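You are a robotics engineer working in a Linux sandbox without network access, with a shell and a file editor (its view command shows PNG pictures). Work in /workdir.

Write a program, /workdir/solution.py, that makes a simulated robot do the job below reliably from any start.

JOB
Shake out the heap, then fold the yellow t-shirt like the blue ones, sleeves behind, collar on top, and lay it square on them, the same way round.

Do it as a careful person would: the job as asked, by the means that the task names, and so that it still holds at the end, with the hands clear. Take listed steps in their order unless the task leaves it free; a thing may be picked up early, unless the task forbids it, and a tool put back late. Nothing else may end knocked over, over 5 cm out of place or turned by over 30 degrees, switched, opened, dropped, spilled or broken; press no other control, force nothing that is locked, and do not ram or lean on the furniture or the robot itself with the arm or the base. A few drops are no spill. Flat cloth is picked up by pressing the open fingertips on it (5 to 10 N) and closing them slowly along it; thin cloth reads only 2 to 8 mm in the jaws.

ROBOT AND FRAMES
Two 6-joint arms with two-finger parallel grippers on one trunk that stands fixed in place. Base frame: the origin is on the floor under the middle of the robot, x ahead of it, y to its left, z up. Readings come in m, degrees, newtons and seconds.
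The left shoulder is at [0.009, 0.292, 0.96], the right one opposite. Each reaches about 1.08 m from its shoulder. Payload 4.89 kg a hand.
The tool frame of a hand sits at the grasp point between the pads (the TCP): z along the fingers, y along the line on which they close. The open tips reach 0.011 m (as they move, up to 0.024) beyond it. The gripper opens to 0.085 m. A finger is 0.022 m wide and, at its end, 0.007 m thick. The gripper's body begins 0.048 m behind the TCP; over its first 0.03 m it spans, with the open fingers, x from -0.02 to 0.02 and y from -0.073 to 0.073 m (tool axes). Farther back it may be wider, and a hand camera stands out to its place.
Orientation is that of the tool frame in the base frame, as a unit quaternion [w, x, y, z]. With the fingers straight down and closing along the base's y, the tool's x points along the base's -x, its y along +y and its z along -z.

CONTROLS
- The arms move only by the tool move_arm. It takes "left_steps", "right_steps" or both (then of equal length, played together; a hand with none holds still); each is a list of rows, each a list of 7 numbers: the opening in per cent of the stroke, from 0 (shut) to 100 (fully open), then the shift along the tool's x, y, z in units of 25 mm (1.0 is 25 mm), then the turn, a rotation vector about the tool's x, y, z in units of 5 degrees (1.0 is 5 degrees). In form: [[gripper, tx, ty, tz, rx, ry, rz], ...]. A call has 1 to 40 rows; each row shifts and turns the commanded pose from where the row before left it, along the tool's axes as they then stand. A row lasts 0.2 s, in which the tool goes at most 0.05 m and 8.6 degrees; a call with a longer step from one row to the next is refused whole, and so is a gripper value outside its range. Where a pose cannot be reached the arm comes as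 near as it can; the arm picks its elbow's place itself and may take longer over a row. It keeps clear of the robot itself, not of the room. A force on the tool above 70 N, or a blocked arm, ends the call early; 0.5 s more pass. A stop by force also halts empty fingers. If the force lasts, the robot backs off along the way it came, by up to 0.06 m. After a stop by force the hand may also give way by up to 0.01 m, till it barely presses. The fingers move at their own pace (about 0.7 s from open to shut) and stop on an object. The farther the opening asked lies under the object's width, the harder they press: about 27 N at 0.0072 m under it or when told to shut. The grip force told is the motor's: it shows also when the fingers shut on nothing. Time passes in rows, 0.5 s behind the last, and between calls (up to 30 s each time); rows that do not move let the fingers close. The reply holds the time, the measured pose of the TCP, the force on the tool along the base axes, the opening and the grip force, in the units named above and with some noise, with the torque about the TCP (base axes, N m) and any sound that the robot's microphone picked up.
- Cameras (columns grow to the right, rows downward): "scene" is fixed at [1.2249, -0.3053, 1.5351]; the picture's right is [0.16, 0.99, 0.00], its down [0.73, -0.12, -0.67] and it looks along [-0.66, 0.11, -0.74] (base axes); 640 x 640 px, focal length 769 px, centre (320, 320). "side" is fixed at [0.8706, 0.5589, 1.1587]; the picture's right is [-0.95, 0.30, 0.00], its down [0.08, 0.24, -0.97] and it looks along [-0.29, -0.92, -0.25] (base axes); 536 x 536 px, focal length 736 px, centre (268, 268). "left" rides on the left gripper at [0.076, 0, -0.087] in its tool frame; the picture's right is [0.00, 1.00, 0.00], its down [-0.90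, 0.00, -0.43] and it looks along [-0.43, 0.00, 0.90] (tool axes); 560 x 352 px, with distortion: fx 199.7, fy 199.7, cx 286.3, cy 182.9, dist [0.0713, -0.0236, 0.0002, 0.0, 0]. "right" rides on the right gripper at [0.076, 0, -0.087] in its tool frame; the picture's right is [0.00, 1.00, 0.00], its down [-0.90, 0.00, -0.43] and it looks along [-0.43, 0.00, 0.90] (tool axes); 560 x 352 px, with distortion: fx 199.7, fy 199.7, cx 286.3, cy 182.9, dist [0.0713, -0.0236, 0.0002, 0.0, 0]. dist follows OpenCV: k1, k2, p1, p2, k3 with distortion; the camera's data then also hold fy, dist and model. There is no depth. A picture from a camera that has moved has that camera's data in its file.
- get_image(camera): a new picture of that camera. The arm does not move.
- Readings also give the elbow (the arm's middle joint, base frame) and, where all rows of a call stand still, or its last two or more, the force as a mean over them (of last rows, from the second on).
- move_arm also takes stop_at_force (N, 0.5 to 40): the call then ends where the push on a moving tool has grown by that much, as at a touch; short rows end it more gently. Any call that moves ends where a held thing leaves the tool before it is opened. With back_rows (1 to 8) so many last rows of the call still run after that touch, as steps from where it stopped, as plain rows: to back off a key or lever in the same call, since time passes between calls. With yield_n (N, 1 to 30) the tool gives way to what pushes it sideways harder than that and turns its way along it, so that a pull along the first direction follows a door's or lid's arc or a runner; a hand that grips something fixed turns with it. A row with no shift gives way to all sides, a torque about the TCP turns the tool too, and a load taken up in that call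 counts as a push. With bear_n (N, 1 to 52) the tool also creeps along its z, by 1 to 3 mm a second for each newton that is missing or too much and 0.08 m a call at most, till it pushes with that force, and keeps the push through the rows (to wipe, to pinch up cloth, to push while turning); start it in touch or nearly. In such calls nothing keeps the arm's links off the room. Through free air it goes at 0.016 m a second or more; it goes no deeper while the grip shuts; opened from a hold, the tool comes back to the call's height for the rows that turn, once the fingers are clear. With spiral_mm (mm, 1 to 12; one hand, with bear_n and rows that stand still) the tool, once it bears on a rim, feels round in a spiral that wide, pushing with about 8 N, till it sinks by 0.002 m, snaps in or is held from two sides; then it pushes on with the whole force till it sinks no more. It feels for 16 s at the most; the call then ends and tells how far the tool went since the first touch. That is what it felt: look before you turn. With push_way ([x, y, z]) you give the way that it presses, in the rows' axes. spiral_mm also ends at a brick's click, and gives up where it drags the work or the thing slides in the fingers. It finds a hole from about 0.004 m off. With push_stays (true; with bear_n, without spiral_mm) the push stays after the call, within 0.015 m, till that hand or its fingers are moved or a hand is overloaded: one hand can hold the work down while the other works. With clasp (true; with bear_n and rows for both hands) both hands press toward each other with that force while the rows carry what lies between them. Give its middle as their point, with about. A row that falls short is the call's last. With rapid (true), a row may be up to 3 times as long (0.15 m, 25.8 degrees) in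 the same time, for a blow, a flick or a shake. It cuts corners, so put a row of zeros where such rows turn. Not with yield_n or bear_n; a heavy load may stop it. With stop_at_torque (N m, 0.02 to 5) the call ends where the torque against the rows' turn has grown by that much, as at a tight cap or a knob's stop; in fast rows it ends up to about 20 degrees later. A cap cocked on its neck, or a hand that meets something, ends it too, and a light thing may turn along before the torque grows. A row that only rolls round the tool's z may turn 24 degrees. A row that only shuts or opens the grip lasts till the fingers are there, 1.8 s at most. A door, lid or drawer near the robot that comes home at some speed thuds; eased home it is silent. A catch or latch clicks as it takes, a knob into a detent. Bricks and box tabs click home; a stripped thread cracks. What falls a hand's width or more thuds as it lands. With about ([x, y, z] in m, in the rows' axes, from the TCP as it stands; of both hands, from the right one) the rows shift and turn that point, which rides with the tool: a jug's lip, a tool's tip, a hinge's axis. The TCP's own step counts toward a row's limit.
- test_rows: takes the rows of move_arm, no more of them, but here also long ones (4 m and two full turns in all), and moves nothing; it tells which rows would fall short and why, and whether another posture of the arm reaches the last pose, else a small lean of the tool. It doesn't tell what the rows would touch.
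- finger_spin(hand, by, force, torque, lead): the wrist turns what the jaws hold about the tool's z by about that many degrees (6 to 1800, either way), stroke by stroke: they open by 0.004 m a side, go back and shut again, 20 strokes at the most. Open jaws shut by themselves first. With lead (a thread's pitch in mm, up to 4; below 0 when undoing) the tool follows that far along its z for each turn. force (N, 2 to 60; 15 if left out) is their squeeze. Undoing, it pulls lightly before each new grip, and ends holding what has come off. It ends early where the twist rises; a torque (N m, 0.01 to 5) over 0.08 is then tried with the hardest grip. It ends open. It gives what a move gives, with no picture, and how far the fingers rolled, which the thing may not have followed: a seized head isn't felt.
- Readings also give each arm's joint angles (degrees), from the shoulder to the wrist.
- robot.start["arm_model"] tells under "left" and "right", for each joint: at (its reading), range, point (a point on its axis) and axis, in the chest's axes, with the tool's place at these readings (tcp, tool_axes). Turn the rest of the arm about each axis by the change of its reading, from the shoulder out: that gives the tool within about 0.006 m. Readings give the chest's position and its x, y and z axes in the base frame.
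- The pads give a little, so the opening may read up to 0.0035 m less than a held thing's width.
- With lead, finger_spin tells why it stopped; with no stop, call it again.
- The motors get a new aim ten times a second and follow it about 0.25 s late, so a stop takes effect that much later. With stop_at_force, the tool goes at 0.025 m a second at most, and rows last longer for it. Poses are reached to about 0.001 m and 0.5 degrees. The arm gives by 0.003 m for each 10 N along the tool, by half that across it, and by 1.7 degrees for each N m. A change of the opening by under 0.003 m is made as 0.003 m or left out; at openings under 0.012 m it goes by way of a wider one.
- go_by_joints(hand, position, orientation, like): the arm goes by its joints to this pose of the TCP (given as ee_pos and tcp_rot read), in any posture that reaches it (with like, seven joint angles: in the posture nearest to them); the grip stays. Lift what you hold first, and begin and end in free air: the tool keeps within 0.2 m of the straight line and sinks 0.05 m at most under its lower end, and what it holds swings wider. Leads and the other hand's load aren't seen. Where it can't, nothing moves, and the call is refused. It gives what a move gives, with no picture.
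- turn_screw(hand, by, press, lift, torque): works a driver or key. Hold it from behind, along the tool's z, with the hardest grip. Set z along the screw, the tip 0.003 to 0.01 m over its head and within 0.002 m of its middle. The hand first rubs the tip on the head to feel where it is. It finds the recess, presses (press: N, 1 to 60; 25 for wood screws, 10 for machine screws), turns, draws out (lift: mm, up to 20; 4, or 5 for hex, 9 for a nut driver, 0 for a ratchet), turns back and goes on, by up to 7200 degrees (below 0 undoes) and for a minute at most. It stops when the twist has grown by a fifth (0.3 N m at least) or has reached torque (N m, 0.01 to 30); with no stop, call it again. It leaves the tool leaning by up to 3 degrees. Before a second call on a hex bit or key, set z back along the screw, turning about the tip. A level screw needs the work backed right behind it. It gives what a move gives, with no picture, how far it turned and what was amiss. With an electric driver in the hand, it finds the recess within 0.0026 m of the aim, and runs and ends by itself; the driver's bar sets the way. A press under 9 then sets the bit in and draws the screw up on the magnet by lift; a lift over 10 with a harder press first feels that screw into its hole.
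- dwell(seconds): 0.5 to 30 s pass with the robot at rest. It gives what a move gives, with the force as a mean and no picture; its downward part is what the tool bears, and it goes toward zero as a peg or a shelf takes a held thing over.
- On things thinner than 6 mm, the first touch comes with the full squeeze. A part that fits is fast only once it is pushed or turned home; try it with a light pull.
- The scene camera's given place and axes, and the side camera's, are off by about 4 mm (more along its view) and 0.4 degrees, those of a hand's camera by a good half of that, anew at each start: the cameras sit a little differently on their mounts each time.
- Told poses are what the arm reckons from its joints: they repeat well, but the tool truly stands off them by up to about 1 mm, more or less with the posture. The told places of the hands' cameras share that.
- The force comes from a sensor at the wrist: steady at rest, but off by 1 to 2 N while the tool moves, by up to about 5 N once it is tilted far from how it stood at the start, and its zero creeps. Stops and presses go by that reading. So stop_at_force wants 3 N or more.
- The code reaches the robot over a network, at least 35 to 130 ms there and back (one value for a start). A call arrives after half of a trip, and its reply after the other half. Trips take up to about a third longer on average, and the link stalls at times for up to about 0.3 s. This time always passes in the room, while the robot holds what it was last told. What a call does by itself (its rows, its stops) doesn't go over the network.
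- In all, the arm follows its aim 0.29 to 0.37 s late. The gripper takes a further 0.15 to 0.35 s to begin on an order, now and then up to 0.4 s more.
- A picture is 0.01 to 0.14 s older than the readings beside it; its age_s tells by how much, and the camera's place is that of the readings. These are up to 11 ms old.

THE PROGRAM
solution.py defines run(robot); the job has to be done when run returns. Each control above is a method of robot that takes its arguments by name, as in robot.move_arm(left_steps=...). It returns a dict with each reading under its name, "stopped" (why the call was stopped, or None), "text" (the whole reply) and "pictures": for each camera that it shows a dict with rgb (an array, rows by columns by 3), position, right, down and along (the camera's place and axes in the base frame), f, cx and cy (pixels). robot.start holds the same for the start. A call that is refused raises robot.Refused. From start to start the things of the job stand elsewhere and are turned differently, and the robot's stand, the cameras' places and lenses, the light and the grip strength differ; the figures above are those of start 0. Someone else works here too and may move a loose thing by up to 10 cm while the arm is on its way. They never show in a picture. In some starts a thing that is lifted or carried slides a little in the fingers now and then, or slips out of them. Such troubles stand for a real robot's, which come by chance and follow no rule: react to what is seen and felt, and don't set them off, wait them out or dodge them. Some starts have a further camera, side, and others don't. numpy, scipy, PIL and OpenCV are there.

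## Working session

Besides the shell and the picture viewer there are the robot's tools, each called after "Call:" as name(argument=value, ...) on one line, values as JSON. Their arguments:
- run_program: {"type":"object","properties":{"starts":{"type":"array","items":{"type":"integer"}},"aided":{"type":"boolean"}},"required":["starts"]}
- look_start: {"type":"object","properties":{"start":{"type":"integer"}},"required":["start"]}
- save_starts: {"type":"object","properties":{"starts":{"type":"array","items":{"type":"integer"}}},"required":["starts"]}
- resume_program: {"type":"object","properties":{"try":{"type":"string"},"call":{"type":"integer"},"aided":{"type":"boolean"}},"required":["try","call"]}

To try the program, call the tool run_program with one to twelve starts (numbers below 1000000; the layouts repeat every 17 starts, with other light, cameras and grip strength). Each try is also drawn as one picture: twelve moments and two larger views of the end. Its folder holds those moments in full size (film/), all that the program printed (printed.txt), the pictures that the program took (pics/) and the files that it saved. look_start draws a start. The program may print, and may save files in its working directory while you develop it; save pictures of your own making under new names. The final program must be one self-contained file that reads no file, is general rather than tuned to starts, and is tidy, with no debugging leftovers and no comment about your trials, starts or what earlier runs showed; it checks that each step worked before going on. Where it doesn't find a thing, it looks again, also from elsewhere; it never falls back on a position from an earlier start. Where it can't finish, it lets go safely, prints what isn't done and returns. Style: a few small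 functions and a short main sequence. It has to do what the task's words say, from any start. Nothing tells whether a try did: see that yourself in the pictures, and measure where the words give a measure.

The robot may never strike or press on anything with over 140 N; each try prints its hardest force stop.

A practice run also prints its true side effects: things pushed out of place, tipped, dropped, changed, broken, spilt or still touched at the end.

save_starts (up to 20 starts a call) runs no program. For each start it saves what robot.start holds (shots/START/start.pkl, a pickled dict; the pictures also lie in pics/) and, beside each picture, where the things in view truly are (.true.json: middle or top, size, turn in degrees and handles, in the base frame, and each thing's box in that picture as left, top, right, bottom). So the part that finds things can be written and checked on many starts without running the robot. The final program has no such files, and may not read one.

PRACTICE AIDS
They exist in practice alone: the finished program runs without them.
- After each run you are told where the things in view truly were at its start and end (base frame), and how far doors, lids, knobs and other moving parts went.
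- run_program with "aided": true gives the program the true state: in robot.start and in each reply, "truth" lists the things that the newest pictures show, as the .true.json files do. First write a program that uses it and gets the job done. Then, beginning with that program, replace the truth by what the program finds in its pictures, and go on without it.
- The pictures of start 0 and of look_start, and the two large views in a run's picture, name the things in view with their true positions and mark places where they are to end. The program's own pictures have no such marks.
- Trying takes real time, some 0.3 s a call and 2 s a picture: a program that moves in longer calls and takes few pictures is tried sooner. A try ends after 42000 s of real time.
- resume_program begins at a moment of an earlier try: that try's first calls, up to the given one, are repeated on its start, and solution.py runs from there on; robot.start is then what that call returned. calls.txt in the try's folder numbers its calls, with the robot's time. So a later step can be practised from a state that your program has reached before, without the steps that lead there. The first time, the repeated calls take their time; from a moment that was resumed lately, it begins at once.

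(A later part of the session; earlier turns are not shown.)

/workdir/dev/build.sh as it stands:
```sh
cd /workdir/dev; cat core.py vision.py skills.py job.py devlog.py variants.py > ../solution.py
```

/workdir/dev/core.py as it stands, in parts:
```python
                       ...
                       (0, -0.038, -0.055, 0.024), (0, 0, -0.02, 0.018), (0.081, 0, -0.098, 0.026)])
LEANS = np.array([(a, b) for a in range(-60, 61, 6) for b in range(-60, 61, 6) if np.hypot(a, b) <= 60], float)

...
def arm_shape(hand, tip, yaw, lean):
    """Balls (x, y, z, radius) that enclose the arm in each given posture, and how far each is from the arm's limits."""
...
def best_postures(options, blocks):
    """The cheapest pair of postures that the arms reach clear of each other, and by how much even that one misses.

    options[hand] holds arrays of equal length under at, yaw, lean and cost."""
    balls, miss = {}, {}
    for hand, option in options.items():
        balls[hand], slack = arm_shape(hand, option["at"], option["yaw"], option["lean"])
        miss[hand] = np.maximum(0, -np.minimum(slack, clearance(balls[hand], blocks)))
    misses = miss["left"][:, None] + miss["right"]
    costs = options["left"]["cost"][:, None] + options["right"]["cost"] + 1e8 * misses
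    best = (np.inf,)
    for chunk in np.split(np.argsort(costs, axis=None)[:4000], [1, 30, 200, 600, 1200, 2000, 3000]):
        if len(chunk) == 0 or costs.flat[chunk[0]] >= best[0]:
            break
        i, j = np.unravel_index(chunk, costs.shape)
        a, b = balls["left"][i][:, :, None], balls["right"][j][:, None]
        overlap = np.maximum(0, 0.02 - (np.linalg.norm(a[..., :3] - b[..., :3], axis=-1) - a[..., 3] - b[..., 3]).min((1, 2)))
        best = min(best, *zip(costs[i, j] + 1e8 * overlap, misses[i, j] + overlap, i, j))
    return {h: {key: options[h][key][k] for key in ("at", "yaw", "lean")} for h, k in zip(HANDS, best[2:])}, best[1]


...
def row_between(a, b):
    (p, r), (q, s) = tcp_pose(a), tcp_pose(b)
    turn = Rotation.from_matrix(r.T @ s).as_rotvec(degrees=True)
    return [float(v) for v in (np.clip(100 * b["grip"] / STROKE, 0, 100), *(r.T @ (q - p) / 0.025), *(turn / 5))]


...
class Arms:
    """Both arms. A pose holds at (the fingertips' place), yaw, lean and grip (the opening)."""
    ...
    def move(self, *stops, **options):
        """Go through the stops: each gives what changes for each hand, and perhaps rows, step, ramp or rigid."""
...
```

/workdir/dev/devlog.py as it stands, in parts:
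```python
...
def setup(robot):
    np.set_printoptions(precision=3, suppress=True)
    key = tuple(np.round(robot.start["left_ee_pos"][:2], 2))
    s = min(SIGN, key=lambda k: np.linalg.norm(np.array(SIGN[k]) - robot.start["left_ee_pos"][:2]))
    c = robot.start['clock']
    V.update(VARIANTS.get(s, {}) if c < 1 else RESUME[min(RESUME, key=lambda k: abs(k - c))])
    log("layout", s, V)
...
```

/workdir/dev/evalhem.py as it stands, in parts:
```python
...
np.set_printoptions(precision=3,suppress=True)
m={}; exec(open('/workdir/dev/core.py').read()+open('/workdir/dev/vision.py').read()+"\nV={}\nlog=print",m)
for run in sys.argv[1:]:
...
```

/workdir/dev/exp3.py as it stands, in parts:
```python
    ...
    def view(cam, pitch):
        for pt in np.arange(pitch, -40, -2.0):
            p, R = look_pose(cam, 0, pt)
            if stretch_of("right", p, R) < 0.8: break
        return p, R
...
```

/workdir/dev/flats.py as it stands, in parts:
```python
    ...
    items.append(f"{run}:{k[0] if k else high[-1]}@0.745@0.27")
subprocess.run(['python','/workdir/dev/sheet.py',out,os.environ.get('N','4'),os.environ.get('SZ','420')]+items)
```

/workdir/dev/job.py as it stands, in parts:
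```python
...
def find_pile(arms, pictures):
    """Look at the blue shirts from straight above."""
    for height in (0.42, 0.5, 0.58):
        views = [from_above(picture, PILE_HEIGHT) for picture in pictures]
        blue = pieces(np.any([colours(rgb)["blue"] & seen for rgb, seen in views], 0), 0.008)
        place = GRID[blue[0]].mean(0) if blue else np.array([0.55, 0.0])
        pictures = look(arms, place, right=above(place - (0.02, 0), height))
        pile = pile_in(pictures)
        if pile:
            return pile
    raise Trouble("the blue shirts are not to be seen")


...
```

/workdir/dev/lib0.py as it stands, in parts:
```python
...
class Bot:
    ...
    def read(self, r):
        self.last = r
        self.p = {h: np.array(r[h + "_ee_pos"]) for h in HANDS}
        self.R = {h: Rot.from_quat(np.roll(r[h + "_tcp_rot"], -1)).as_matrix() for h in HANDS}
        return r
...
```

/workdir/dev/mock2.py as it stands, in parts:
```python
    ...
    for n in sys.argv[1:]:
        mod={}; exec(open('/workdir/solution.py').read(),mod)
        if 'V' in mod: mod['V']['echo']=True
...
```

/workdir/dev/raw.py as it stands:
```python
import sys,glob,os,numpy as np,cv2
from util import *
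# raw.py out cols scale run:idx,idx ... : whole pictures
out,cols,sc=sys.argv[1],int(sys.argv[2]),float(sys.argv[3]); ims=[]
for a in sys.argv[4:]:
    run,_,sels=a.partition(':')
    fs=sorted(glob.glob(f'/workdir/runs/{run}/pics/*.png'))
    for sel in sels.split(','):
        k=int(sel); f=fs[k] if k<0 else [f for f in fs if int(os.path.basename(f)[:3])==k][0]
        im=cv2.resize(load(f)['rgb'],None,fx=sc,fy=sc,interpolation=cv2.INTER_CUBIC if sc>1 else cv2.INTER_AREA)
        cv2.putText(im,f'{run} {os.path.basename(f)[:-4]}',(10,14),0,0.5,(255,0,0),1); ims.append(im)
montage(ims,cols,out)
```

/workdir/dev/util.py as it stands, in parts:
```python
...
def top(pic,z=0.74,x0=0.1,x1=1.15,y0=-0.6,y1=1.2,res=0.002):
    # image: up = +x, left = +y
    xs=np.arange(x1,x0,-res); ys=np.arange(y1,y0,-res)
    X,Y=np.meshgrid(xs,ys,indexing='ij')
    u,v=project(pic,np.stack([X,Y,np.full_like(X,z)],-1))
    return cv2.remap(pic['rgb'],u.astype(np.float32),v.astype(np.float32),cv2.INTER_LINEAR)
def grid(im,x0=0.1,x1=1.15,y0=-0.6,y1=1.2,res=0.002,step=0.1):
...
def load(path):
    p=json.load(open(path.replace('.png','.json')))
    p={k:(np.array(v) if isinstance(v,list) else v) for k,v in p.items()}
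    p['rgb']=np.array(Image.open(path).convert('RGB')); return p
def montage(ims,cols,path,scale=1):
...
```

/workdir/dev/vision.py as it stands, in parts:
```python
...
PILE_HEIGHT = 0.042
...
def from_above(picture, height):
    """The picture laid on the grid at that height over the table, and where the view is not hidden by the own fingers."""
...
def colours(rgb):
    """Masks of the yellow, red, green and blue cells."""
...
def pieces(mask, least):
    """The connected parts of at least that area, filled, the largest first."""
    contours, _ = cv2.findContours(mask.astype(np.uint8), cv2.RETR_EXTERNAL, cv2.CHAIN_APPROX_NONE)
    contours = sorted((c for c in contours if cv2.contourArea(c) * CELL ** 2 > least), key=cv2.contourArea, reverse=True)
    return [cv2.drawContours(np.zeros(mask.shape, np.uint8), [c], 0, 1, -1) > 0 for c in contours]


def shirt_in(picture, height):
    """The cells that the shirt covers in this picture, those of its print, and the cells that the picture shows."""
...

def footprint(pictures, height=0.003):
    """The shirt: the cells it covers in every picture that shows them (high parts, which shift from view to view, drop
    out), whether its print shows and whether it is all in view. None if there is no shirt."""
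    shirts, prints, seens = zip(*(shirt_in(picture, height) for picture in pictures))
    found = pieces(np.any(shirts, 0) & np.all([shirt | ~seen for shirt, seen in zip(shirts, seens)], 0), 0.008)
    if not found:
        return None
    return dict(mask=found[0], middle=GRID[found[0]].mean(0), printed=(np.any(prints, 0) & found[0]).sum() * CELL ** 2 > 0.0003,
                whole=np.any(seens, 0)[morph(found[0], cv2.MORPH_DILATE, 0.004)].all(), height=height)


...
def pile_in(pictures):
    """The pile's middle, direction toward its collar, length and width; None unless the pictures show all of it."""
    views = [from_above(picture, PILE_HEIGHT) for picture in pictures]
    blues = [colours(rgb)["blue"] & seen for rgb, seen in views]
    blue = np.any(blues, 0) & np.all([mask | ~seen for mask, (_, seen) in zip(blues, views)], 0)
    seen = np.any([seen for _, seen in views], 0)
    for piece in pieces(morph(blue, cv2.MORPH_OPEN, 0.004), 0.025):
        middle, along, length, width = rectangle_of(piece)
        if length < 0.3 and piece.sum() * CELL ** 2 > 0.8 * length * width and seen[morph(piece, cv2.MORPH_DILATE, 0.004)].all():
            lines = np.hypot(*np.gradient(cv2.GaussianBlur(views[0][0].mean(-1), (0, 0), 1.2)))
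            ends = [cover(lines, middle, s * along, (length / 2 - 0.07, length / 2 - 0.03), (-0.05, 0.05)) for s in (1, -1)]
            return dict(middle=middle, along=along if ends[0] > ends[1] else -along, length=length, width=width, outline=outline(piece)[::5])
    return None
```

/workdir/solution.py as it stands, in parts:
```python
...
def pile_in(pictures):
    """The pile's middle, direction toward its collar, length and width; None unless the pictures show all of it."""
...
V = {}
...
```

View /tmp/r1.png

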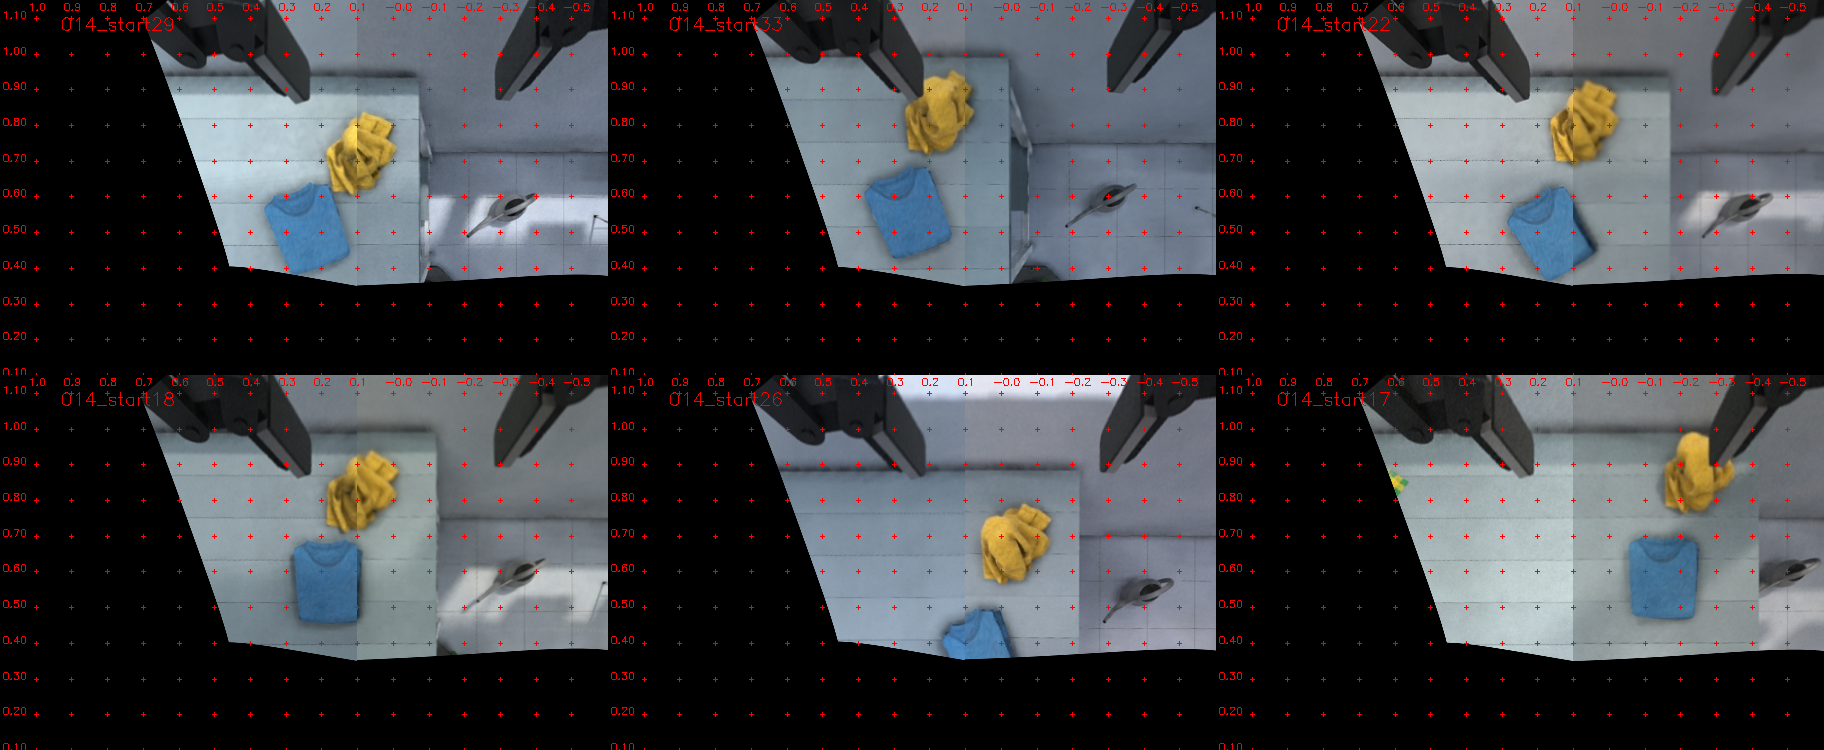

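```bash
cd /workdir/dev; cat > /tmp/t2.py <<'EOF'
import sys; sys.path.insert(0,'/workdir/dev')
from util import *
import glob,os
ims=[]
run='014_start22'
for k in [6,9,32,34,35,49,51,53,61,64,71,111]:
    f=glob.glob(f'/workdir/runs/{run}/pics/{k:03d}_*.png')[0]; a=load(f)
    box=(0.33,0.73,0.0,0.42); res=0.001
    im=grid(top(a,0.781,*box,res),*box,res); cv2.putText(im,os.path.basename(f),(60,30),0,0.6,(255,0,0),1); ims.append(im)
montage(ims,4,'/tmp/r1.png')
EOF
python3 /tmp/t2.py; grep "^\[" ../runs/014_start22/log.txt | sed -n 17,40p | cut -c1-200
```

```text
[ 1296s   55.9]  4r l:[0.595, 0.664, 0.741] y-90 l[0, 0] w30.4 F[-0.4, 0.0, 2.1] r:[0.592, 0.392, 0.744] y-90 l[0, 15] w29.7 F[1.9, 0.4, -0.2] 
[ 1357s   57.9]  6r l:[0.583, 0.665, 0.742] y-90 l[0, 0] w4.6 F[1.9, 0.1, 6.6] r:[0.58, 0.394, 0.744] y-90 l[0, 15] w2.8 F[3.2, 0.2, 5.5] 
[ 1440s   60.2]  7r l:[0.474, 0.637, 1.02] y-90 l[0, 0] w4.6 F[-0.3, 0.1, -0.5] r:[0.474, 0.367, 1.017] y-90 l[5, 8] w2.8 F[0.3, 0.1, -1.5] 
[ 1531s   62.1]  6r l:[0.316, 0.638, 1.208] y-89 l[0, 0] w4.6 F[-0.5, 0.5, -0.5] r:[0.316, 0.367, 1.205] y-89 l[0, 18] w2.8 F[0.8, -0.4, -3.3] 
[ 1615s   64.3]  7r l:[0.474, 0.637, 0.997] y-89 l[0, 0] w4.6 F[-0.5, 0.0, -0.5] r:[0.473, 0.366, 0.997] y-89 l[5, 14] w2.8 F[1.2, 0.2, -2.2] 
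[ 1682s   66.4]  7r l:[0.696, 0.637, 0.773] y-89 l[0, 0] w4.6 F[-0.2, 0.0, 0.1] r:[0.694, 0.365, 0.775] y-89 l[12, 18] w2.8 F[1.7, -0.3, -2.7] 
[ 1724s   67.7]  3r l:[0.756, 0.637, 0.747] y-89 l[0, 0] w4.6 F[-0.9, 0.3, -0.3] r:[0.754, 0.364, 0.749] y-89 l[24, 24] w2.8 F[1.3, 0.7, -1.3] 
[ 1792s   70.0]  7r l:[0.782, 0.637, 0.807] y-89 l[0, 0] w18.5 F[-1.3, 0.2, -0.2] r:[0.78, 0.365, 0.808] y-89 l[36, 24] w17.5 F[2.7, 1.1, -4.4] 
[ 1804s   74.7] 19r l:[0.582, 0.502, 1.184] y0 l[-2, 0] w85.1 F[-0.9, 0.2, 0.1] r:[0.448, -0.348, 1.099] y0 l[0, 0] w85.1 F[0.5, 0.4, -0.6] 
[ 1808s   76.0]  1r l:[0.601, 0.495, 1.183] y-0 l[-2, 0] w85.1 F[-0.7, 0.0, 0.2] r:[0.451, -0.35, 1.101] y0 l[0, 0] w85.1 F[0.5, 0.8, -0.6] 
[ 1816s   79.1] 10r l:[0.474, 0.283, 0.82] y0 l[-5, 0] w30.1 F[-0.3, 0.3, 0.2] 
[ 1838s   80.8]  4r l:[0.474, 0.282, 0.743] y0 l[-5, 0] w30.4 F[-1.5, 0.0, 6.5] 
[ 1892s   82.7]  6r l:[0.474, 0.294, 0.744] y0 l[-5, 0] w3.5 F[-0.3, -1.8, 7.3] 
[ 1959s   85.9] 12r l:[0.483, 0.529, 0.76] y0 l[0, 0] w3.2 F[-0.5, 0.2, 0.3] 
[ 1998s   88.1]  7r l:[0.484, 0.563, 0.819] y0 l[0, 0] w18.5 F[-0.2, 0.3, -0.8] 
[ 2011s   90.6]  9r l:[0.601, 0.494, 1.186] y-0 l[-2, 0] w85.1 F[-0.9, 0.7, -0.6] r:[0.451, -0.35, 1.101] y0 l[0, 0] w85.1 F[0.3, 0.2, -0.4] 
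[ 2018s   93.4]  9r l:[0.736, 0.373, 0.821] y-0 l[0, 0] w30.1 F[-0.4, 0.3, -0.3] 
[ 2031s   95.1]  4r l:[0.737, 0.374, 0.743] y-0 l[0, 0] w30.1 F[-0.7, -0.1, 1.3] 
[ 2075s   97.0]  6r l:[0.737, 0.386, 0.743] y-0 l[0, 0] w3.5 F[-0.3, -1.4, 6.0] 
[ 2117s   99.0]  6r l:[0.779, 0.433, 0.751] y-0 l[0, 0] w3.5 F[-0.9, 0.1, -0.1] 
[ 2150s  101.1]  7r l:[0.78, 0.467, 0.81] y-0 l[0, 0] w17.5 F[0.0, 0.8, -0.3] 
[ 2157s  104.0] 10r l:[0.6, 0.495, 1.184] y-0 l[-2, 0] w85.1 F[-0.7, 0.1, -0.1] r:[0.451, -0.35, 1.101] y0 l[0, 0] w85.1 F[0.3, 0.1, -1.1] 
[ 2166s  107.8] 10r l:[0.51, 0.682, 0.82] y-1 l[0, 0] w30.1 F[-0.5, 0.3, 0.1] 
[ 2185s  109.5]  4r l:[0.511, 0.682, 0.742] y-1 l[0, 0] w30.4 F[-1.3, -0.2, 5.3] 
```

View /tmp/r1.png

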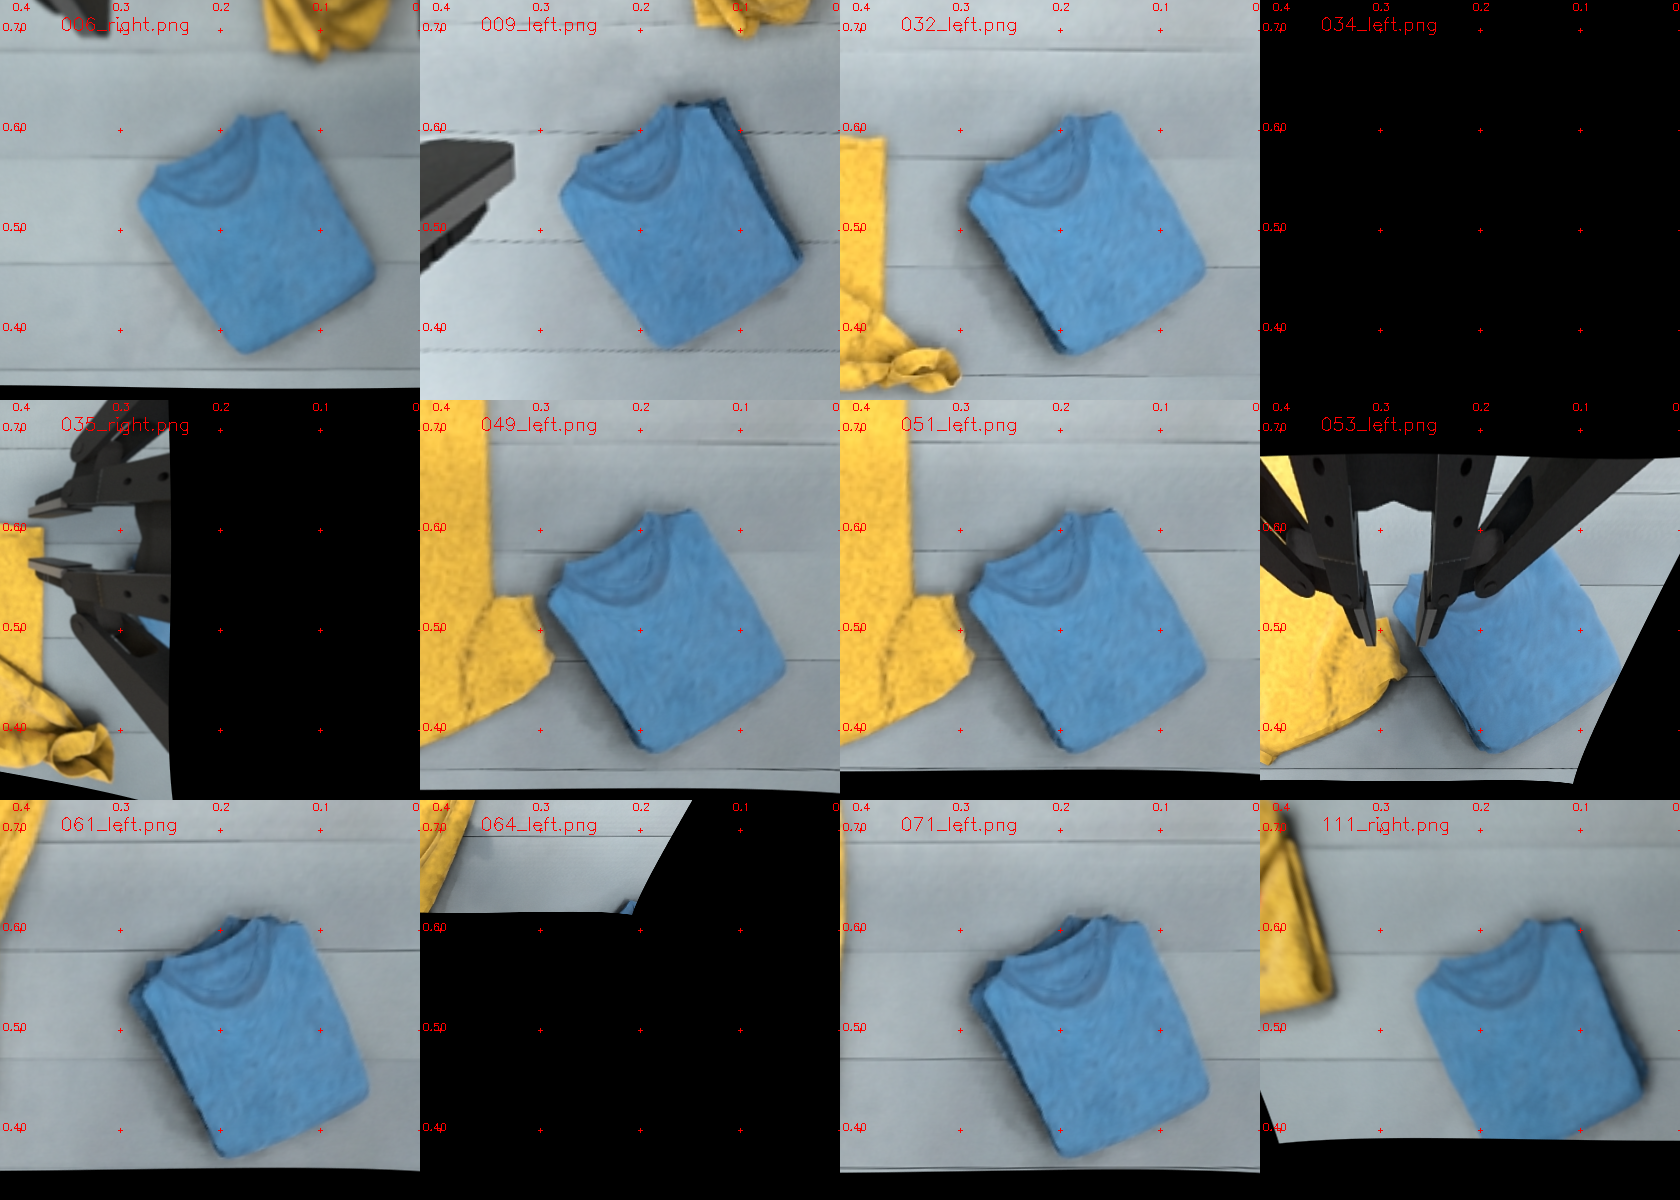

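```bash
cd /workdir/dev; cat > variants.py <<'EOF'
VARIANTS = {}
RESUME = {}

def run(robot):
    setup(robot)
    arms = Arms(robot)
    rng = np.random.default_rng(1)
    arms.move(dict(left=dict(at=(0.45, 0.66, 0.95), yaw=-90, lean=(0, 0), grip=0.05), right=dict(at=(0.43, 0.42, 0.95), yaw=90, lean=(0, 20), grip=0.05)))
    out = []
    while len(out) < 260:
        x, y, z = rng.uniform(0.24, 0.36), rng.uniform(0.3, 0.53), rng.choice([0.775, 0.79, 0.82, 0.88, 0.95])
        L = dict(at=np.array([x + rng.uniform(0, 0.015), y + 0.14, z]), yaw=rng.uniform(-110, -70), lean=np.array([rng.uniform(-25, 6), rng.uniform(-15, 15)]), grip=0.05)
        R = dict(at=np.array([x, y, z]), yaw=rng.uniform(70, 130), lean=np.array([rng.uniform(-30, 10), rng.uniform(-10, 35)]), grip=0.05)
        (a, sa), (b, sb) = (arm_shape(h, p["at"][None], np.array([p["yaw"]]), p["lean"][None]) for h, p in (("left", L), ("right", R)))
        d = np.linalg.norm(a[0][:, None, :3] - b[0][None, :, :3], axis=-1) - a[0][:, None, 3] - b[0][None, :, 3]
        if min(sa[0], sb[0]) < 0 or not 0.0 < d[:9].min() < 0.055 or d[9:].min() < 0.025:
            continue
        mid = {"left": dict(L, at=L["at"] + (0.08, 0, 0)), "right": dict(R, at=R["at"] + (0.08, -0.04, 0))}
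        r = robot.test_rows(left_steps=[row_between(arms.pose["left"], mid["left"]), row_between(mid["left"], L)],
                            right_steps=[row_between(arms.pose["right"], mid["right"]), row_between(mid["right"], R)])
        out.append(dict(L={k: np.asarray(v).tolist() for k, v in L.items()}, R={k: np.asarray(v).tolist() for k, v in R.items()}, text=r["text"]))
    _json.dump(out, open("near.json", "w"))
EOF
bash build.sh
```

```text
(no output)
```

Call:
run_program(starts=[16], aided=true)

```text
start 16: the program ran to its end; ended at 47 s after 261 calls; force stops 0; side effects: none; picture: runs/016_start16/film.png
truly, at the start (base frame, m): small yellow t-shirt middle [0.824, 0.18, 0.772], its own corners (two of the hem, then the upper outer ends) [[0.748, 0.157, 0.741], [0.816, 0.182, 0.741], [0.894, 0.095, 0.741], [0.753, 0.242, 0.741]], the middle of its top edge [0.911, 0.176, 0.745], 21% lying open; folded blue t-shirt middle [0.56, 0.264, 0.771], turned -68.0 degrees; folded blue t-shirt middle [0.562, 0.257, 0.75], turned -71.0 degrees
truly, at the end (base frame, m): small yellow t-shirt middle [0.824, 0.18, 0.772], its own corners (two of the hem, then the upper outer ends) [[0.748, 0.157, 0.741], [0.816, 0.182, 0.741], [0.894, 0.095, 0.741], [0.753, 0.242, 0.741]], the middle of its top edge [0.911, 0.176, 0.745], 21% lying open; folded blue t-shirt middle [0.56, 0.264, 0.771], turned -68.0 degrees; folded blue t-shirt middle [0.562, 0.257, 0.75], turned -71.0 degrees
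```

```bash
cd /workdir/dev; cat > /tmp/t3.py <<'EOF'
import numpy as np, json, collections, re
mod={}; exec(open('/workdir/solution.py').read(),mod); globals().update(mod)
names=['b0','b1']+[f'up{i}' for i in range(7)]+[f'fore{i}' for i in range(6)]+[f'k{i}' for i in range(3)]+[f'w{i}' for i in range(3)]+['h19','h14','h10','f+','f-','tip','cam']
D=json.load(open('/workdir/runs/016_start16/near.json'))
print(collections.Counter(re.sub(r'[\d.]+','#',d['text'])[:200] for d in D).most_common(12))
rows=[]
for e in D:
    (a,sa),(b,sb)=(arm_shape(h,np.array([p['at']]),np.array([p['yaw']]),np.array([p['lean']])) for h,p in (('left',e['L']),('right',e['R'])))
    d=np.linalg.norm(a[0][:,None,:3]-b[0][None,:,:3],axis=-1)-a[0][:,None,3]-b[0][None,:,3]
    i,j=np.unravel_index(d.argmin(),d.shape)
    rows.append((d.min(),names[i],names[j],'other arm' in e['text'],'short' in e['text'],e))
rows.sort(key=lambda r:r[0])
for r in rows:
    if r[3] and r[0]>0.012 or (not r[4] and r[0]<0.012): print(round(r[0],3),r[1:5],np.round(r[5]['R']['at'],3),round(r[5]['R']['yaw']),np.round(r[5]['R']['lean']),re.findall(r'short by.{8}',r[5]['text']))
for lo in np.arange(0,0.055,0.005): print(round(lo,3),[sum(1 for r in rows if lo<=r[0]<lo+0.005 and f(r)) for f in (lambda r:not r[4],lambda r:r[3],lambda r:r[4] and not r[3])])
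EOF
python3 /tmp/t3.py
```

```text
[('every row is in reach', 213), ('left hand would fall short: row # (row #: the arm would meet the other arm; short by # m and # degrees; another posture of the arm reaches the last pose)\nright hand would fall short: row # (row #: the', 24), ('left hand would fall short: row # (row #: the arm would meet the other arm; short by # m and # degrees; another posture of the arm reaches the last pose)', 9), ('right hand would fall short: row # (row #: the arm would meet the other arm; short by # m and # degrees; another posture of the arm reaches the last pose)', 7), ('right hand would fall short: row # (row #: the arm would meet the other arm; short by # m and # degrees; no clear posture reaches the last pose from here; it does with the tool turned by [-#, #, #] de', 5), ('right hand would fall short: row # (row #: the arm would meet the other arm; short by # m and # degrees; no clear posture reaches the last pose from here; it does with the tool turned by [#, #, -#] de', 1), ('right hand would fall short: row # (row #: the arm would meet the other arm; short by # m and # degrees; no clear posture reaches the last pose from here)', 1)]
0.0 ('b1', 'k2', False, False) [0.255 0.487 0.79 ] 94 [-17.  28.] []
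0.001 ('up3', 'w0', False, False) [0.314 0.45  0.95 ] 103 [ 2. 15.] []
0.002 ('b1', 'h19', False, False) [0.268 0.357 0.79 ] 85 [ 5. 25.] []
0.002 ('b1', 'w0', False, False) [0.352 0.497 0.775] 81 [ 1. 23.] []
0.004 ('b1', 'k2', False, False) [0.267 0.523 0.775] 125 [-17.  33.] []
0.005 ('up1', 'w0', False, False) [0.325 0.481 0.82 ] 98 [-4. 12.] []
0.005 ('b1', 'k2', False, False) [0.357 0.493 0.82 ] 75 [ 7. 33.] []
0.006 ('up2', 'w0', False, False) [0.329 0.513 0.88 ] 119 [-3. 20.] []
0.007 ('b1', 'cam', False, False) [0.243 0.468 0.88 ] 89 [-25.  27.] []
0.007 ('b1', 'k2', False, False) [0.326 0.453 0.775] 129 [-2. 17.] []
0.007 ('up2', 'w0', False, False) [0.326 0.46  0.88 ] 110 [-2. 10.] []
0.007 ('b1', 'h14', False, False) [0.266 0.367 0.775] 70 [-3. 29.] []
0.008 ('b1', 'h14', False, False) [0.281 0.332 0.79 ] 115 [ 5. 26.] []
0.008 ('b1', 'k2', False, False) [0.351 0.482 0.775] 106 [ 5. 30.] []
0.009 ('up3', 'k2', False, False) [0.33  0.419 0.95 ] 76 [ 9. 20.] []
0.009 ('b1', 'k2', False, False) [0.276 0.488 0.775] 86 [-14.  31.] []
0.01 ('b1', 'f+', False, False) [0.283 0.334 0.95 ] 92 [-3.  8.] []
0.01 ('b1', 'k2', False, False) [0.307 0.51  0.775] 72 [-8. 34.] []
0.011 ('b1', 'w0', False, False) [0.293 0.525 0.775] 88 [-15.  29.] []
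0.011 ('up1', 'k2', False, False) [0.345 0.427 0.82 ] 78 [ 7. 14.] []
0.012 ('up1', 'w0', False, False) [0.344 0.472 0.82 ] 70 [-1. 12.] []
0.012 ('b1', 'h14', True, True) [0.256 0.449 0.79 ] 106 [-22.  10.] ['short by 0.011 m', 'short by 0.021 m']
0.012 ('b1', 'cam', True, True) [0.312 0.432 0.88 ] 70 [ 2. 31.] ['short by 0.004 m']
0.012 ('b1', 'f+', True, True) [0.307 0.416 0.88 ] 88 [ 2. 22.] ['short by 0.016 m', 'short by 0.011 m']
0.013 ('b1', 'h14', True, True) [0.271 0.318 0.79 ] 70 [ 4. 29.] ['short by 0.008 m']
0.013 ('b1', 'f+', True, True) [0.271 0.352 0.95 ] 99 [-10.   4.] ['short by 0.01 m ', 'short by 0.015 m']
0.013 ('b1', 'h14', True, True) [0.242 0.393 0.79 ] 109 [-17.  15.] ['short by 0.011 m', 'short by 0.015 m']
0.013 ('b1', 'f+', True, True) [0.281 0.413 0.88 ] 87 [-4. 26.] ['short by 0.01 m ', 'short by 0.017 m']
0.013 ('b1', 'f+', True, True) [0.266 0.351 0.88 ] 118 [ 3. 33.] ['short by 0.01 m ']
0.014 ('b1', 'f+', True, True) [0.297 0.387 0.95 ] 75 [ 1. 30.] ['short by 0.007 m']
0.019 ('b1', 'f+', True, True) [0.283 0.329 0.88 ] 73 [ 2. 18.] ['short by 0.01 m ']
0.02 ('b1', 'f+', True, True) [0.25 0.45 0.82] 89 [-30.  20.] ['short by 0.014 m', 'short by 0.011 m']
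0.02 ('b1', 'f+', True, True) [0.278 0.389 0.82 ] 90 [-21.   2.] ['short by 0.006 m']
0.023 ('b1', 'f+', True, True) [0.26  0.345 0.95 ] 87 [-15.   6.] ['short by 0.011 m', 'short by 0.011 m']
0.023 ('b1', 'f+', True, True) [0.261 0.336 0.95 ] 92 [-20.  10.] ['short by 0.013 m', 'short by 0.011 m']
0.024 ('b1', 'h14', True, True) [0.277 0.39  0.82 ] 110 [-9. 25.] ['short by 0.007 m']
0.025 ('b1', 'h14', True, True) [0.264 0.463 0.82 ] 122 [-19.  30.] ['short by 0.01 m ']
0.027 ('b1', 'f+', True, True) [0.252 0.403 0.79 ] 120 [-27.  -3.] ['short by 0.006 m']
0.029 ('b1', 'f+', True, True) [0.274 0.407 0.82 ] 118 [-11.  20.] ['short by 0.006 m']
0.033 ('b1', 'f+', True, True) [0.263 0.385 0.95 ] 90 [-25.  11.] ['short by 0.01 m ']
0.0 [5, 10, 0]
0.005 [13, 12, 0]
0.01 [12, 15, 0]
0.015 [11, 1, 0]
0.02 [10, 6, 0]
0.025 [34, 2, 0]
0.03 [29, 1, 0]
0.035 [27, 0, 0]
0.04 [20, 0, 0]
0.045 [28, 0, 0]
0.05 [24, 0, 0]
```

```bash
cd /workdir/dev; cat >> /tmp/t3.py <<'EOF'
print()
S=[]
for e in D:
    (a,sa),(b,sb)=(arm_shape(h,np.array([p['at']]),np.array([p['yaw']]),np.array([p['lean']])) for h,p in (('left',e['L']),('right',e['R'])))
    d=np.linalg.norm(a[0][:,None,:3]-b[0][None,:,:3],axis=-1)-a[0][:,None,3]-b[0][None,:,3]
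    S.append((d[:2,-7:].min(),d[:9,:21].min(),d[2:9,-7:].min(),'other arm' in e['text'], d[:2,-1].min(), d[:2,-4:-2].min(), d[:2,-7:-4].min()))
S=np.array(S)
for g1 in (0.02,0.025,0.03,0.035,0.04):
  for g2 in (0.005,0.01,0.015):
    ok=(S[:,0]>g1)&(S[:,1]>g2)
    print(g1,g2,'accepted',ok.sum(),'of which fail',(ok&(S[:,3]>0)).sum())
print(np.round(S[(S[:,3]>0)][:,[1,4,5,6]],3))
EOF
python3 /tmp/t3.py | tail -64
```

```text
0.05 [24, 0, 0]

0.02 0.005 accepted 207 of which fail 13
0.02 0.01 accepted 194 of which fail 9
0.02 0.015 accepted 187 of which fail 9
0.025 0.005 accepted 195 of which fail 7
0.025 0.01 accepted 182 of which fail 3
0.025 0.015 accepted 175 of which fail 3
0.03 0.005 accepted 168 of which fail 4
0.03 0.01 accepted 156 of which fail 1
0.03 0.015 accepted 149 of which fail 1
0.035 0.005 accepted 152 of which fail 2
0.035 0.01 accepted 142 of which fail 0
0.035 0.015 accepted 135 of which fail 0
0.04 0.005 accepted 127 of which fail 2
0.04 0.01 accepted 118 of which fail 0
0.04 0.015 accepted 112 of which fail 0
[[0.034 0.015 0.011 0.031]
 [0.09  0.073 0.033 0.068]
 [0.007 0.059 0.026 0.011]
 [0.031 0.012 0.022 0.023]
 [0.038 0.027 0.013 0.025]
 [0.03  0.067 0.026 0.013]
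 [0.005 0.034 0.063 0.044]
 [0.078 0.055 0.01  0.023]
 [0.008 0.07  0.067 0.041]
 [0.063 0.083 0.013 0.054]
 [0.004 0.082 0.049 0.033]
 [0.015 0.056 0.007 0.017]
 [0.092 0.09  0.002 0.028]
 [0.047 0.04  0.014 0.042]
 [0.039 0.039 0.007 0.031]
 [0.016 0.055 0.034 0.002]
 [0.055 0.062 0.011 0.032]
 [0.033 0.08  0.027 0.038]
 [0.047 0.051 0.02  0.037]
 [0.032 0.067 0.003 0.042]
 [0.039 0.082 0.029 0.029]
 [0.049 0.082 0.031 0.013]
 [0.052 0.083 0.026 0.024]
 [0.01  0.083 0.119 0.089]
 [0.016 0.034 0.012 0.024]
 [0.031 0.037 0.018 0.012]
 [0.045 0.068 0.019 0.003]
 [0.037 0.084 0.032 0.025]
 [0.024 0.01  0.019 0.013]
 [0.03  0.003 0.006 0.01 ]
 [0.054 0.037 0.02  0.029]
 [0.014 0.    0.03  0.009]
 [0.032 0.049 0.009 0.04 ]
 [0.02  0.052 0.02  0.012]
 [0.098 0.089 0.023 0.063]
 [0.065 0.048 0.019 0.038]
 [0.07  0.096 0.009 0.038]
 [0.025 0.018 0.016 0.012]
 [0.06  0.098 0.02  0.01 ]
 [0.039 0.105 0.046 0.007]
 [0.001 0.032 0.008 0.015]
 [0.008 0.041 0.026 0.043]
 [0.011 0.034 0.037 0.005]
 [0.084 0.073 0.005 0.037]
 [0.026 0.047 0.019 0.002]
 [0.071 0.09  0.013 0.026]
 [0.079 0.077 0.023 0.061]]
```

```bash
cd /workdir/dev; cp job.py old_job5.py; cp vision.py old_vision5.py; cp skills.py old_skills5.py; cp core.py old_core5.py
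python3 - <<'EOF'
import re
s=open('core.py').read()
s=s.replace('''LEANS = np.array(''','''ROOM = np.full((28, 28), 0.02)      # gaps needed between the balls of the two arms; 2 are shoulder, 7 upper arm, the last 7 hand
ROOM[:9, :-7] = ROOM[:-7, :9] = 0.014
ROOM[:2, -7:] = ROOM[-7:, :2] = 0.04
LEANS = np.array(''',1)
s=s.replace('''overlap = np.maximum(0, 0.02 - (np.linalg.norm(a[..., :3] - b[..., :3], axis=-1) - a[..., 3] - b[..., 3]).min((1, 2)))''',
'''overlap = np.maximum(0, ROOM + a[..., 3] + b[..., 3] - np.linalg.norm(a[..., :3] - b[..., :3], axis=-1)).max((1, 2))''')
open('core.py','w').write(s)

s=open('vision.py').read()
s=s.replace('''def footprint(pictures, height=0.003):
    """The shirt: the cells it covers in every picture that shows them (high parts, which shift from view to view, drop
    out), whether its print shows and whether it is all in view. None if there is no shirt."""
    shirts, prints, seens = zip(*(shirt_in(picture, height) for picture in pictures))
    found = pieces(np.any(shirts, 0) & np.all([shirt | ~seen for shirt, seen in zip(shirts, seens)], 0), 0.008)
''','''def agreed(masks, seens):
    """The cells that are set in every picture that shows them. High parts, which shift from view to view, drop out."""
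    return np.any(masks, 0) & np.all([mask | ~seen for mask, seen in zip(masks, seens)], 0)


def footprint(pictures, height=0.003):
    """The shirt: the cells it covers, whether its print shows and whether it is all in view. None if there is no shirt."""
    shirts, prints, seens = zip(*(shirt_in(picture, height) for picture in pictures))
    found = pieces(agreed(shirts, seens), 0.008)
''')
s=s.replace('''    views = [from_above(picture, PILE_HEIGHT) for picture in pictures]
    blues = [colours(rgb)["blue"] & seen for rgb, seen in views]
    blue = np.any(blues, 0) & np.all([mask | ~seen for mask, (_, seen) in zip(blues, views)], 0)
    seen = np.any([seen for _, seen in views], 0)
''','''    views, seens = zip(*(from_above(picture, PILE_HEIGHT) for picture in pictures))
    blue, seen = agreed([colours(rgb)["blue"] & seen for rgb, seen in zip(views, seens)], seens), np.any(seens, 0)
''').replace('views[0][0].mean(-1)','views[0].mean(-1)')
open('vision.py','w').write(s)
EOF
cd /workdir; python3 dev/raw.py /tmp/r1.png 2 1.3 014_start29:133,134 014_start17:136,137 014_start22:126,127
```

```text
(no output)
```

View /tmp/r1.png

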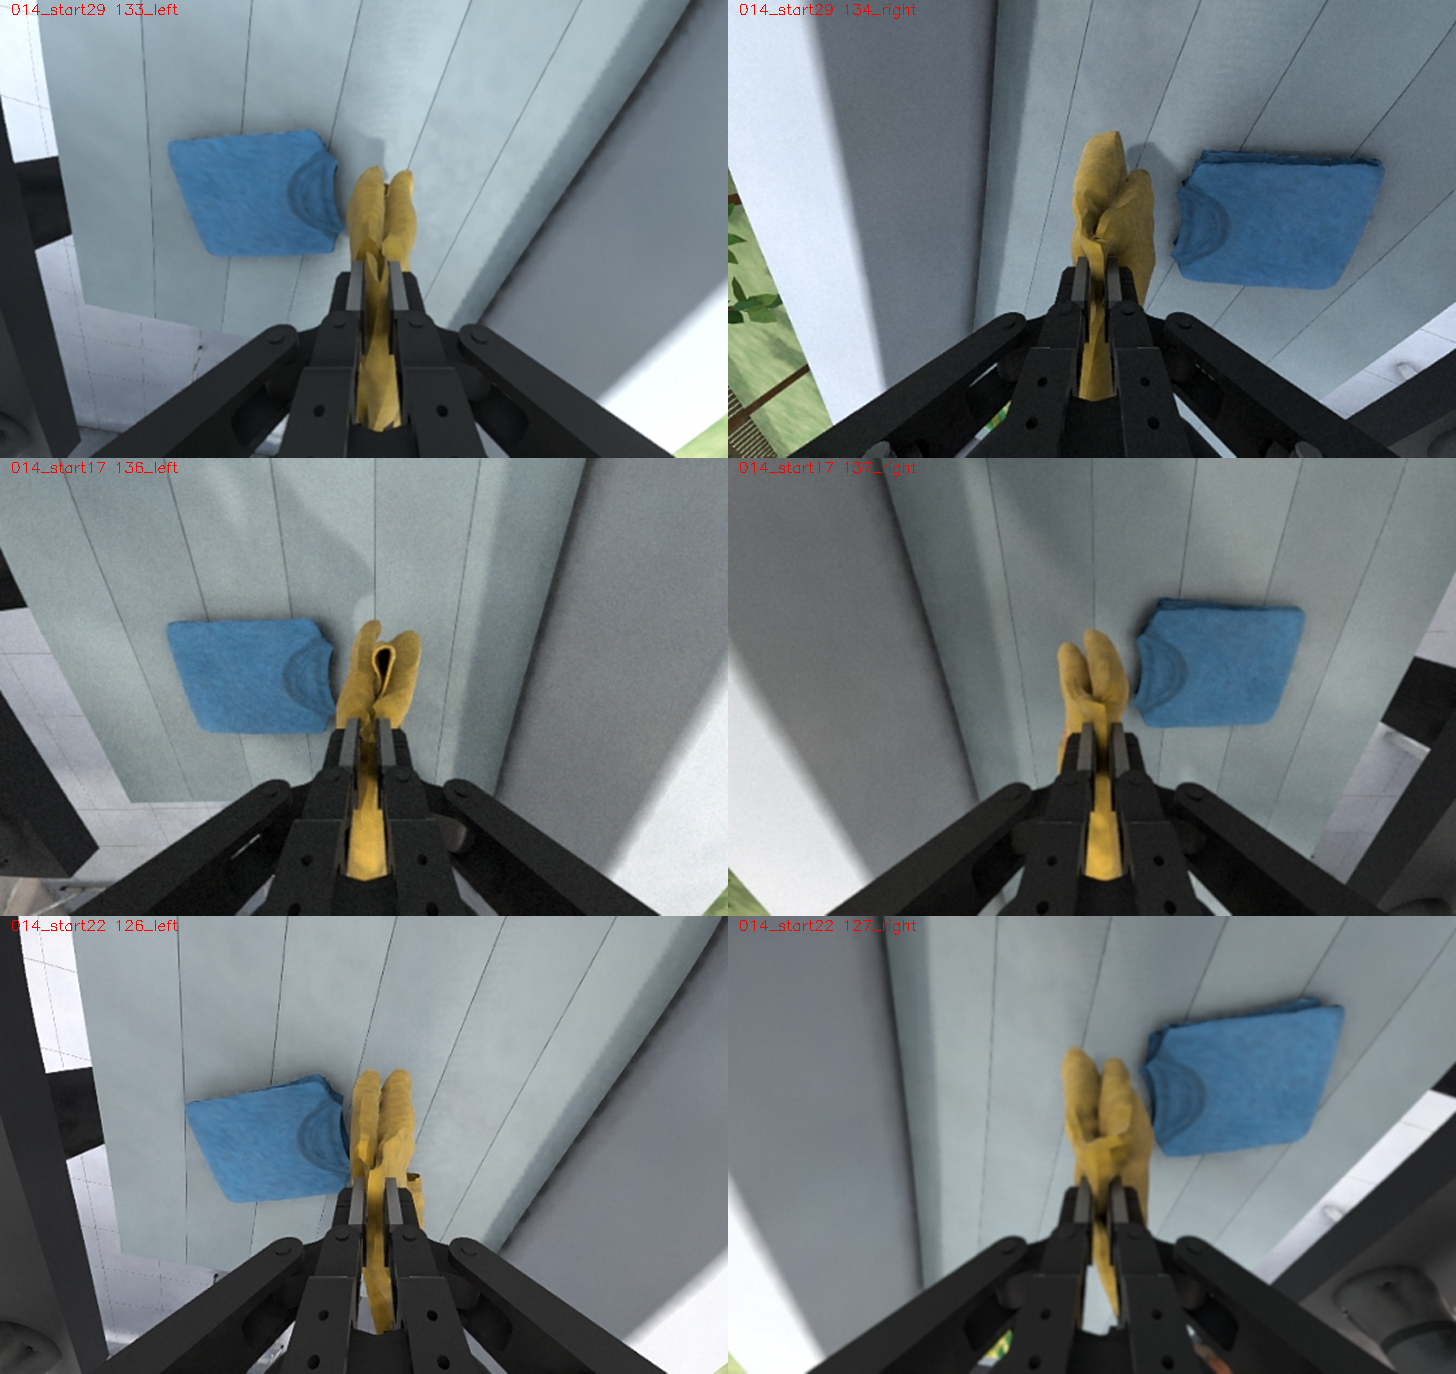

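```bash
cd /workdir/dev; echo 'VARIANTS = {}
RESUME = {}' > variants.py; bash build.sh; cat > /tmp/t4.py <<'EOF'
import sys; sys.path.insert(0,'/workdir/dev')
from util import load
import numpy as np, glob
mod={}; exec(open('/workdir/solution.py').read(),mod); globals().update(mod); V['echo']=True
np.set_printoptions(precision=4,suppress=True)
def pic(run,k,opening=0.085):
    p=load(glob.glob(f'/workdir/runs/{run}/pics/{k:03d}_*.png')[0]); p['opening']=opening; return p
for run,ref,a,b in [('014_start29',121,133,134),('014_start17',124,136,137),('014_start22',114,126,127),('014_start24',120,132,133),('014_start21',118,129,130),('014_start26',122,134,135)]:
    r=pile_in([pic(run,ref)]); out=[]
    for k in (a,b):
        p=pic(run,k,0.007); n=pile_in([p]); out.append((p.get('age_s'),n and (n['middle']-r['middle'],round(n['length'],3),round(n['width'],3))))
    print(run,r['middle'],round(r['width'],3),pic(run,ref).get('age_s'),out)
for run,a,b in [('014_start17',50,52),('014_start24',48,50),('014_start21',53,55),('014_start22',49,51),('014_start29',50,52),('014_start26',52,54)]:
    try:
        pa,pb=pic(run,a),pic(run,b); print(run,pa.get('age_s'),pb.get('age_s'),footprint([pa])['middle']-footprint([pb])['middle'])
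    except Exception as e: print(run,e)
EOF
python3 /tmp/t4.py; cat ../runs/014_start29/pics/133_left.json
```

```text
014_start29 [0.5166 0.2239] 0.196 0.053 [(0.045, (array([0.0073, 0.0248]), 0.215, 0.176)), (0.035, (array([0.014 , 0.0064]), 0.209, 0.19))]
014_start17 [ 0.581 -0.147] 0.172 0.04 [(0.015, None), (0.044, None)]
014_start22 [0.493  0.1532] 0.176 0.036 [(0.029, None), (0.054, (array([ 0.0133, -0.001 ]), 0.219, 0.179))]
014_start24 [ 0.3798 -0.1841] 0.179 0.037 [(0.037, None), (0.018, None)]
014_start21 [ 0.4665 -0.022 ] 0.179 0.099 [(0.109, None), (0.108, None)]
014_start26 [0.3777 0.0609] 0.181 0.08 [(0.085, None), (0.103, (array([ 0.0108, -0.0085]), 0.21, 0.189))]
014_start17 0.045 0.046 [-0.0003  0.0001]
014_start24 0.042 0.042 [-0.0006 -0.0004]
014_start21 0.089 0.095 [0.0883 0.0491]
014_start22 0.022 0.044 [ 0.0005 -0.    ]
014_start29 0.037 0.056 [0. 0.]
014_start26 0.09 0.099 [0.0952 0.0583]
{"position": [0.6324, 0.403, 1.1354], "right": [0.951, 0.3093, 0.0008], "down": [0.2784, -0.8574, 0.433], "along": [0.1346, -0.4116, -0.9014], "f": 199.7, "cx": 286.3, "cy": 182.9, "fy": 199.7, "dist": [0.0713, -0.0236, 0.0002, 0.0, 0], "model": "radial", "age_s": 0.045}
```

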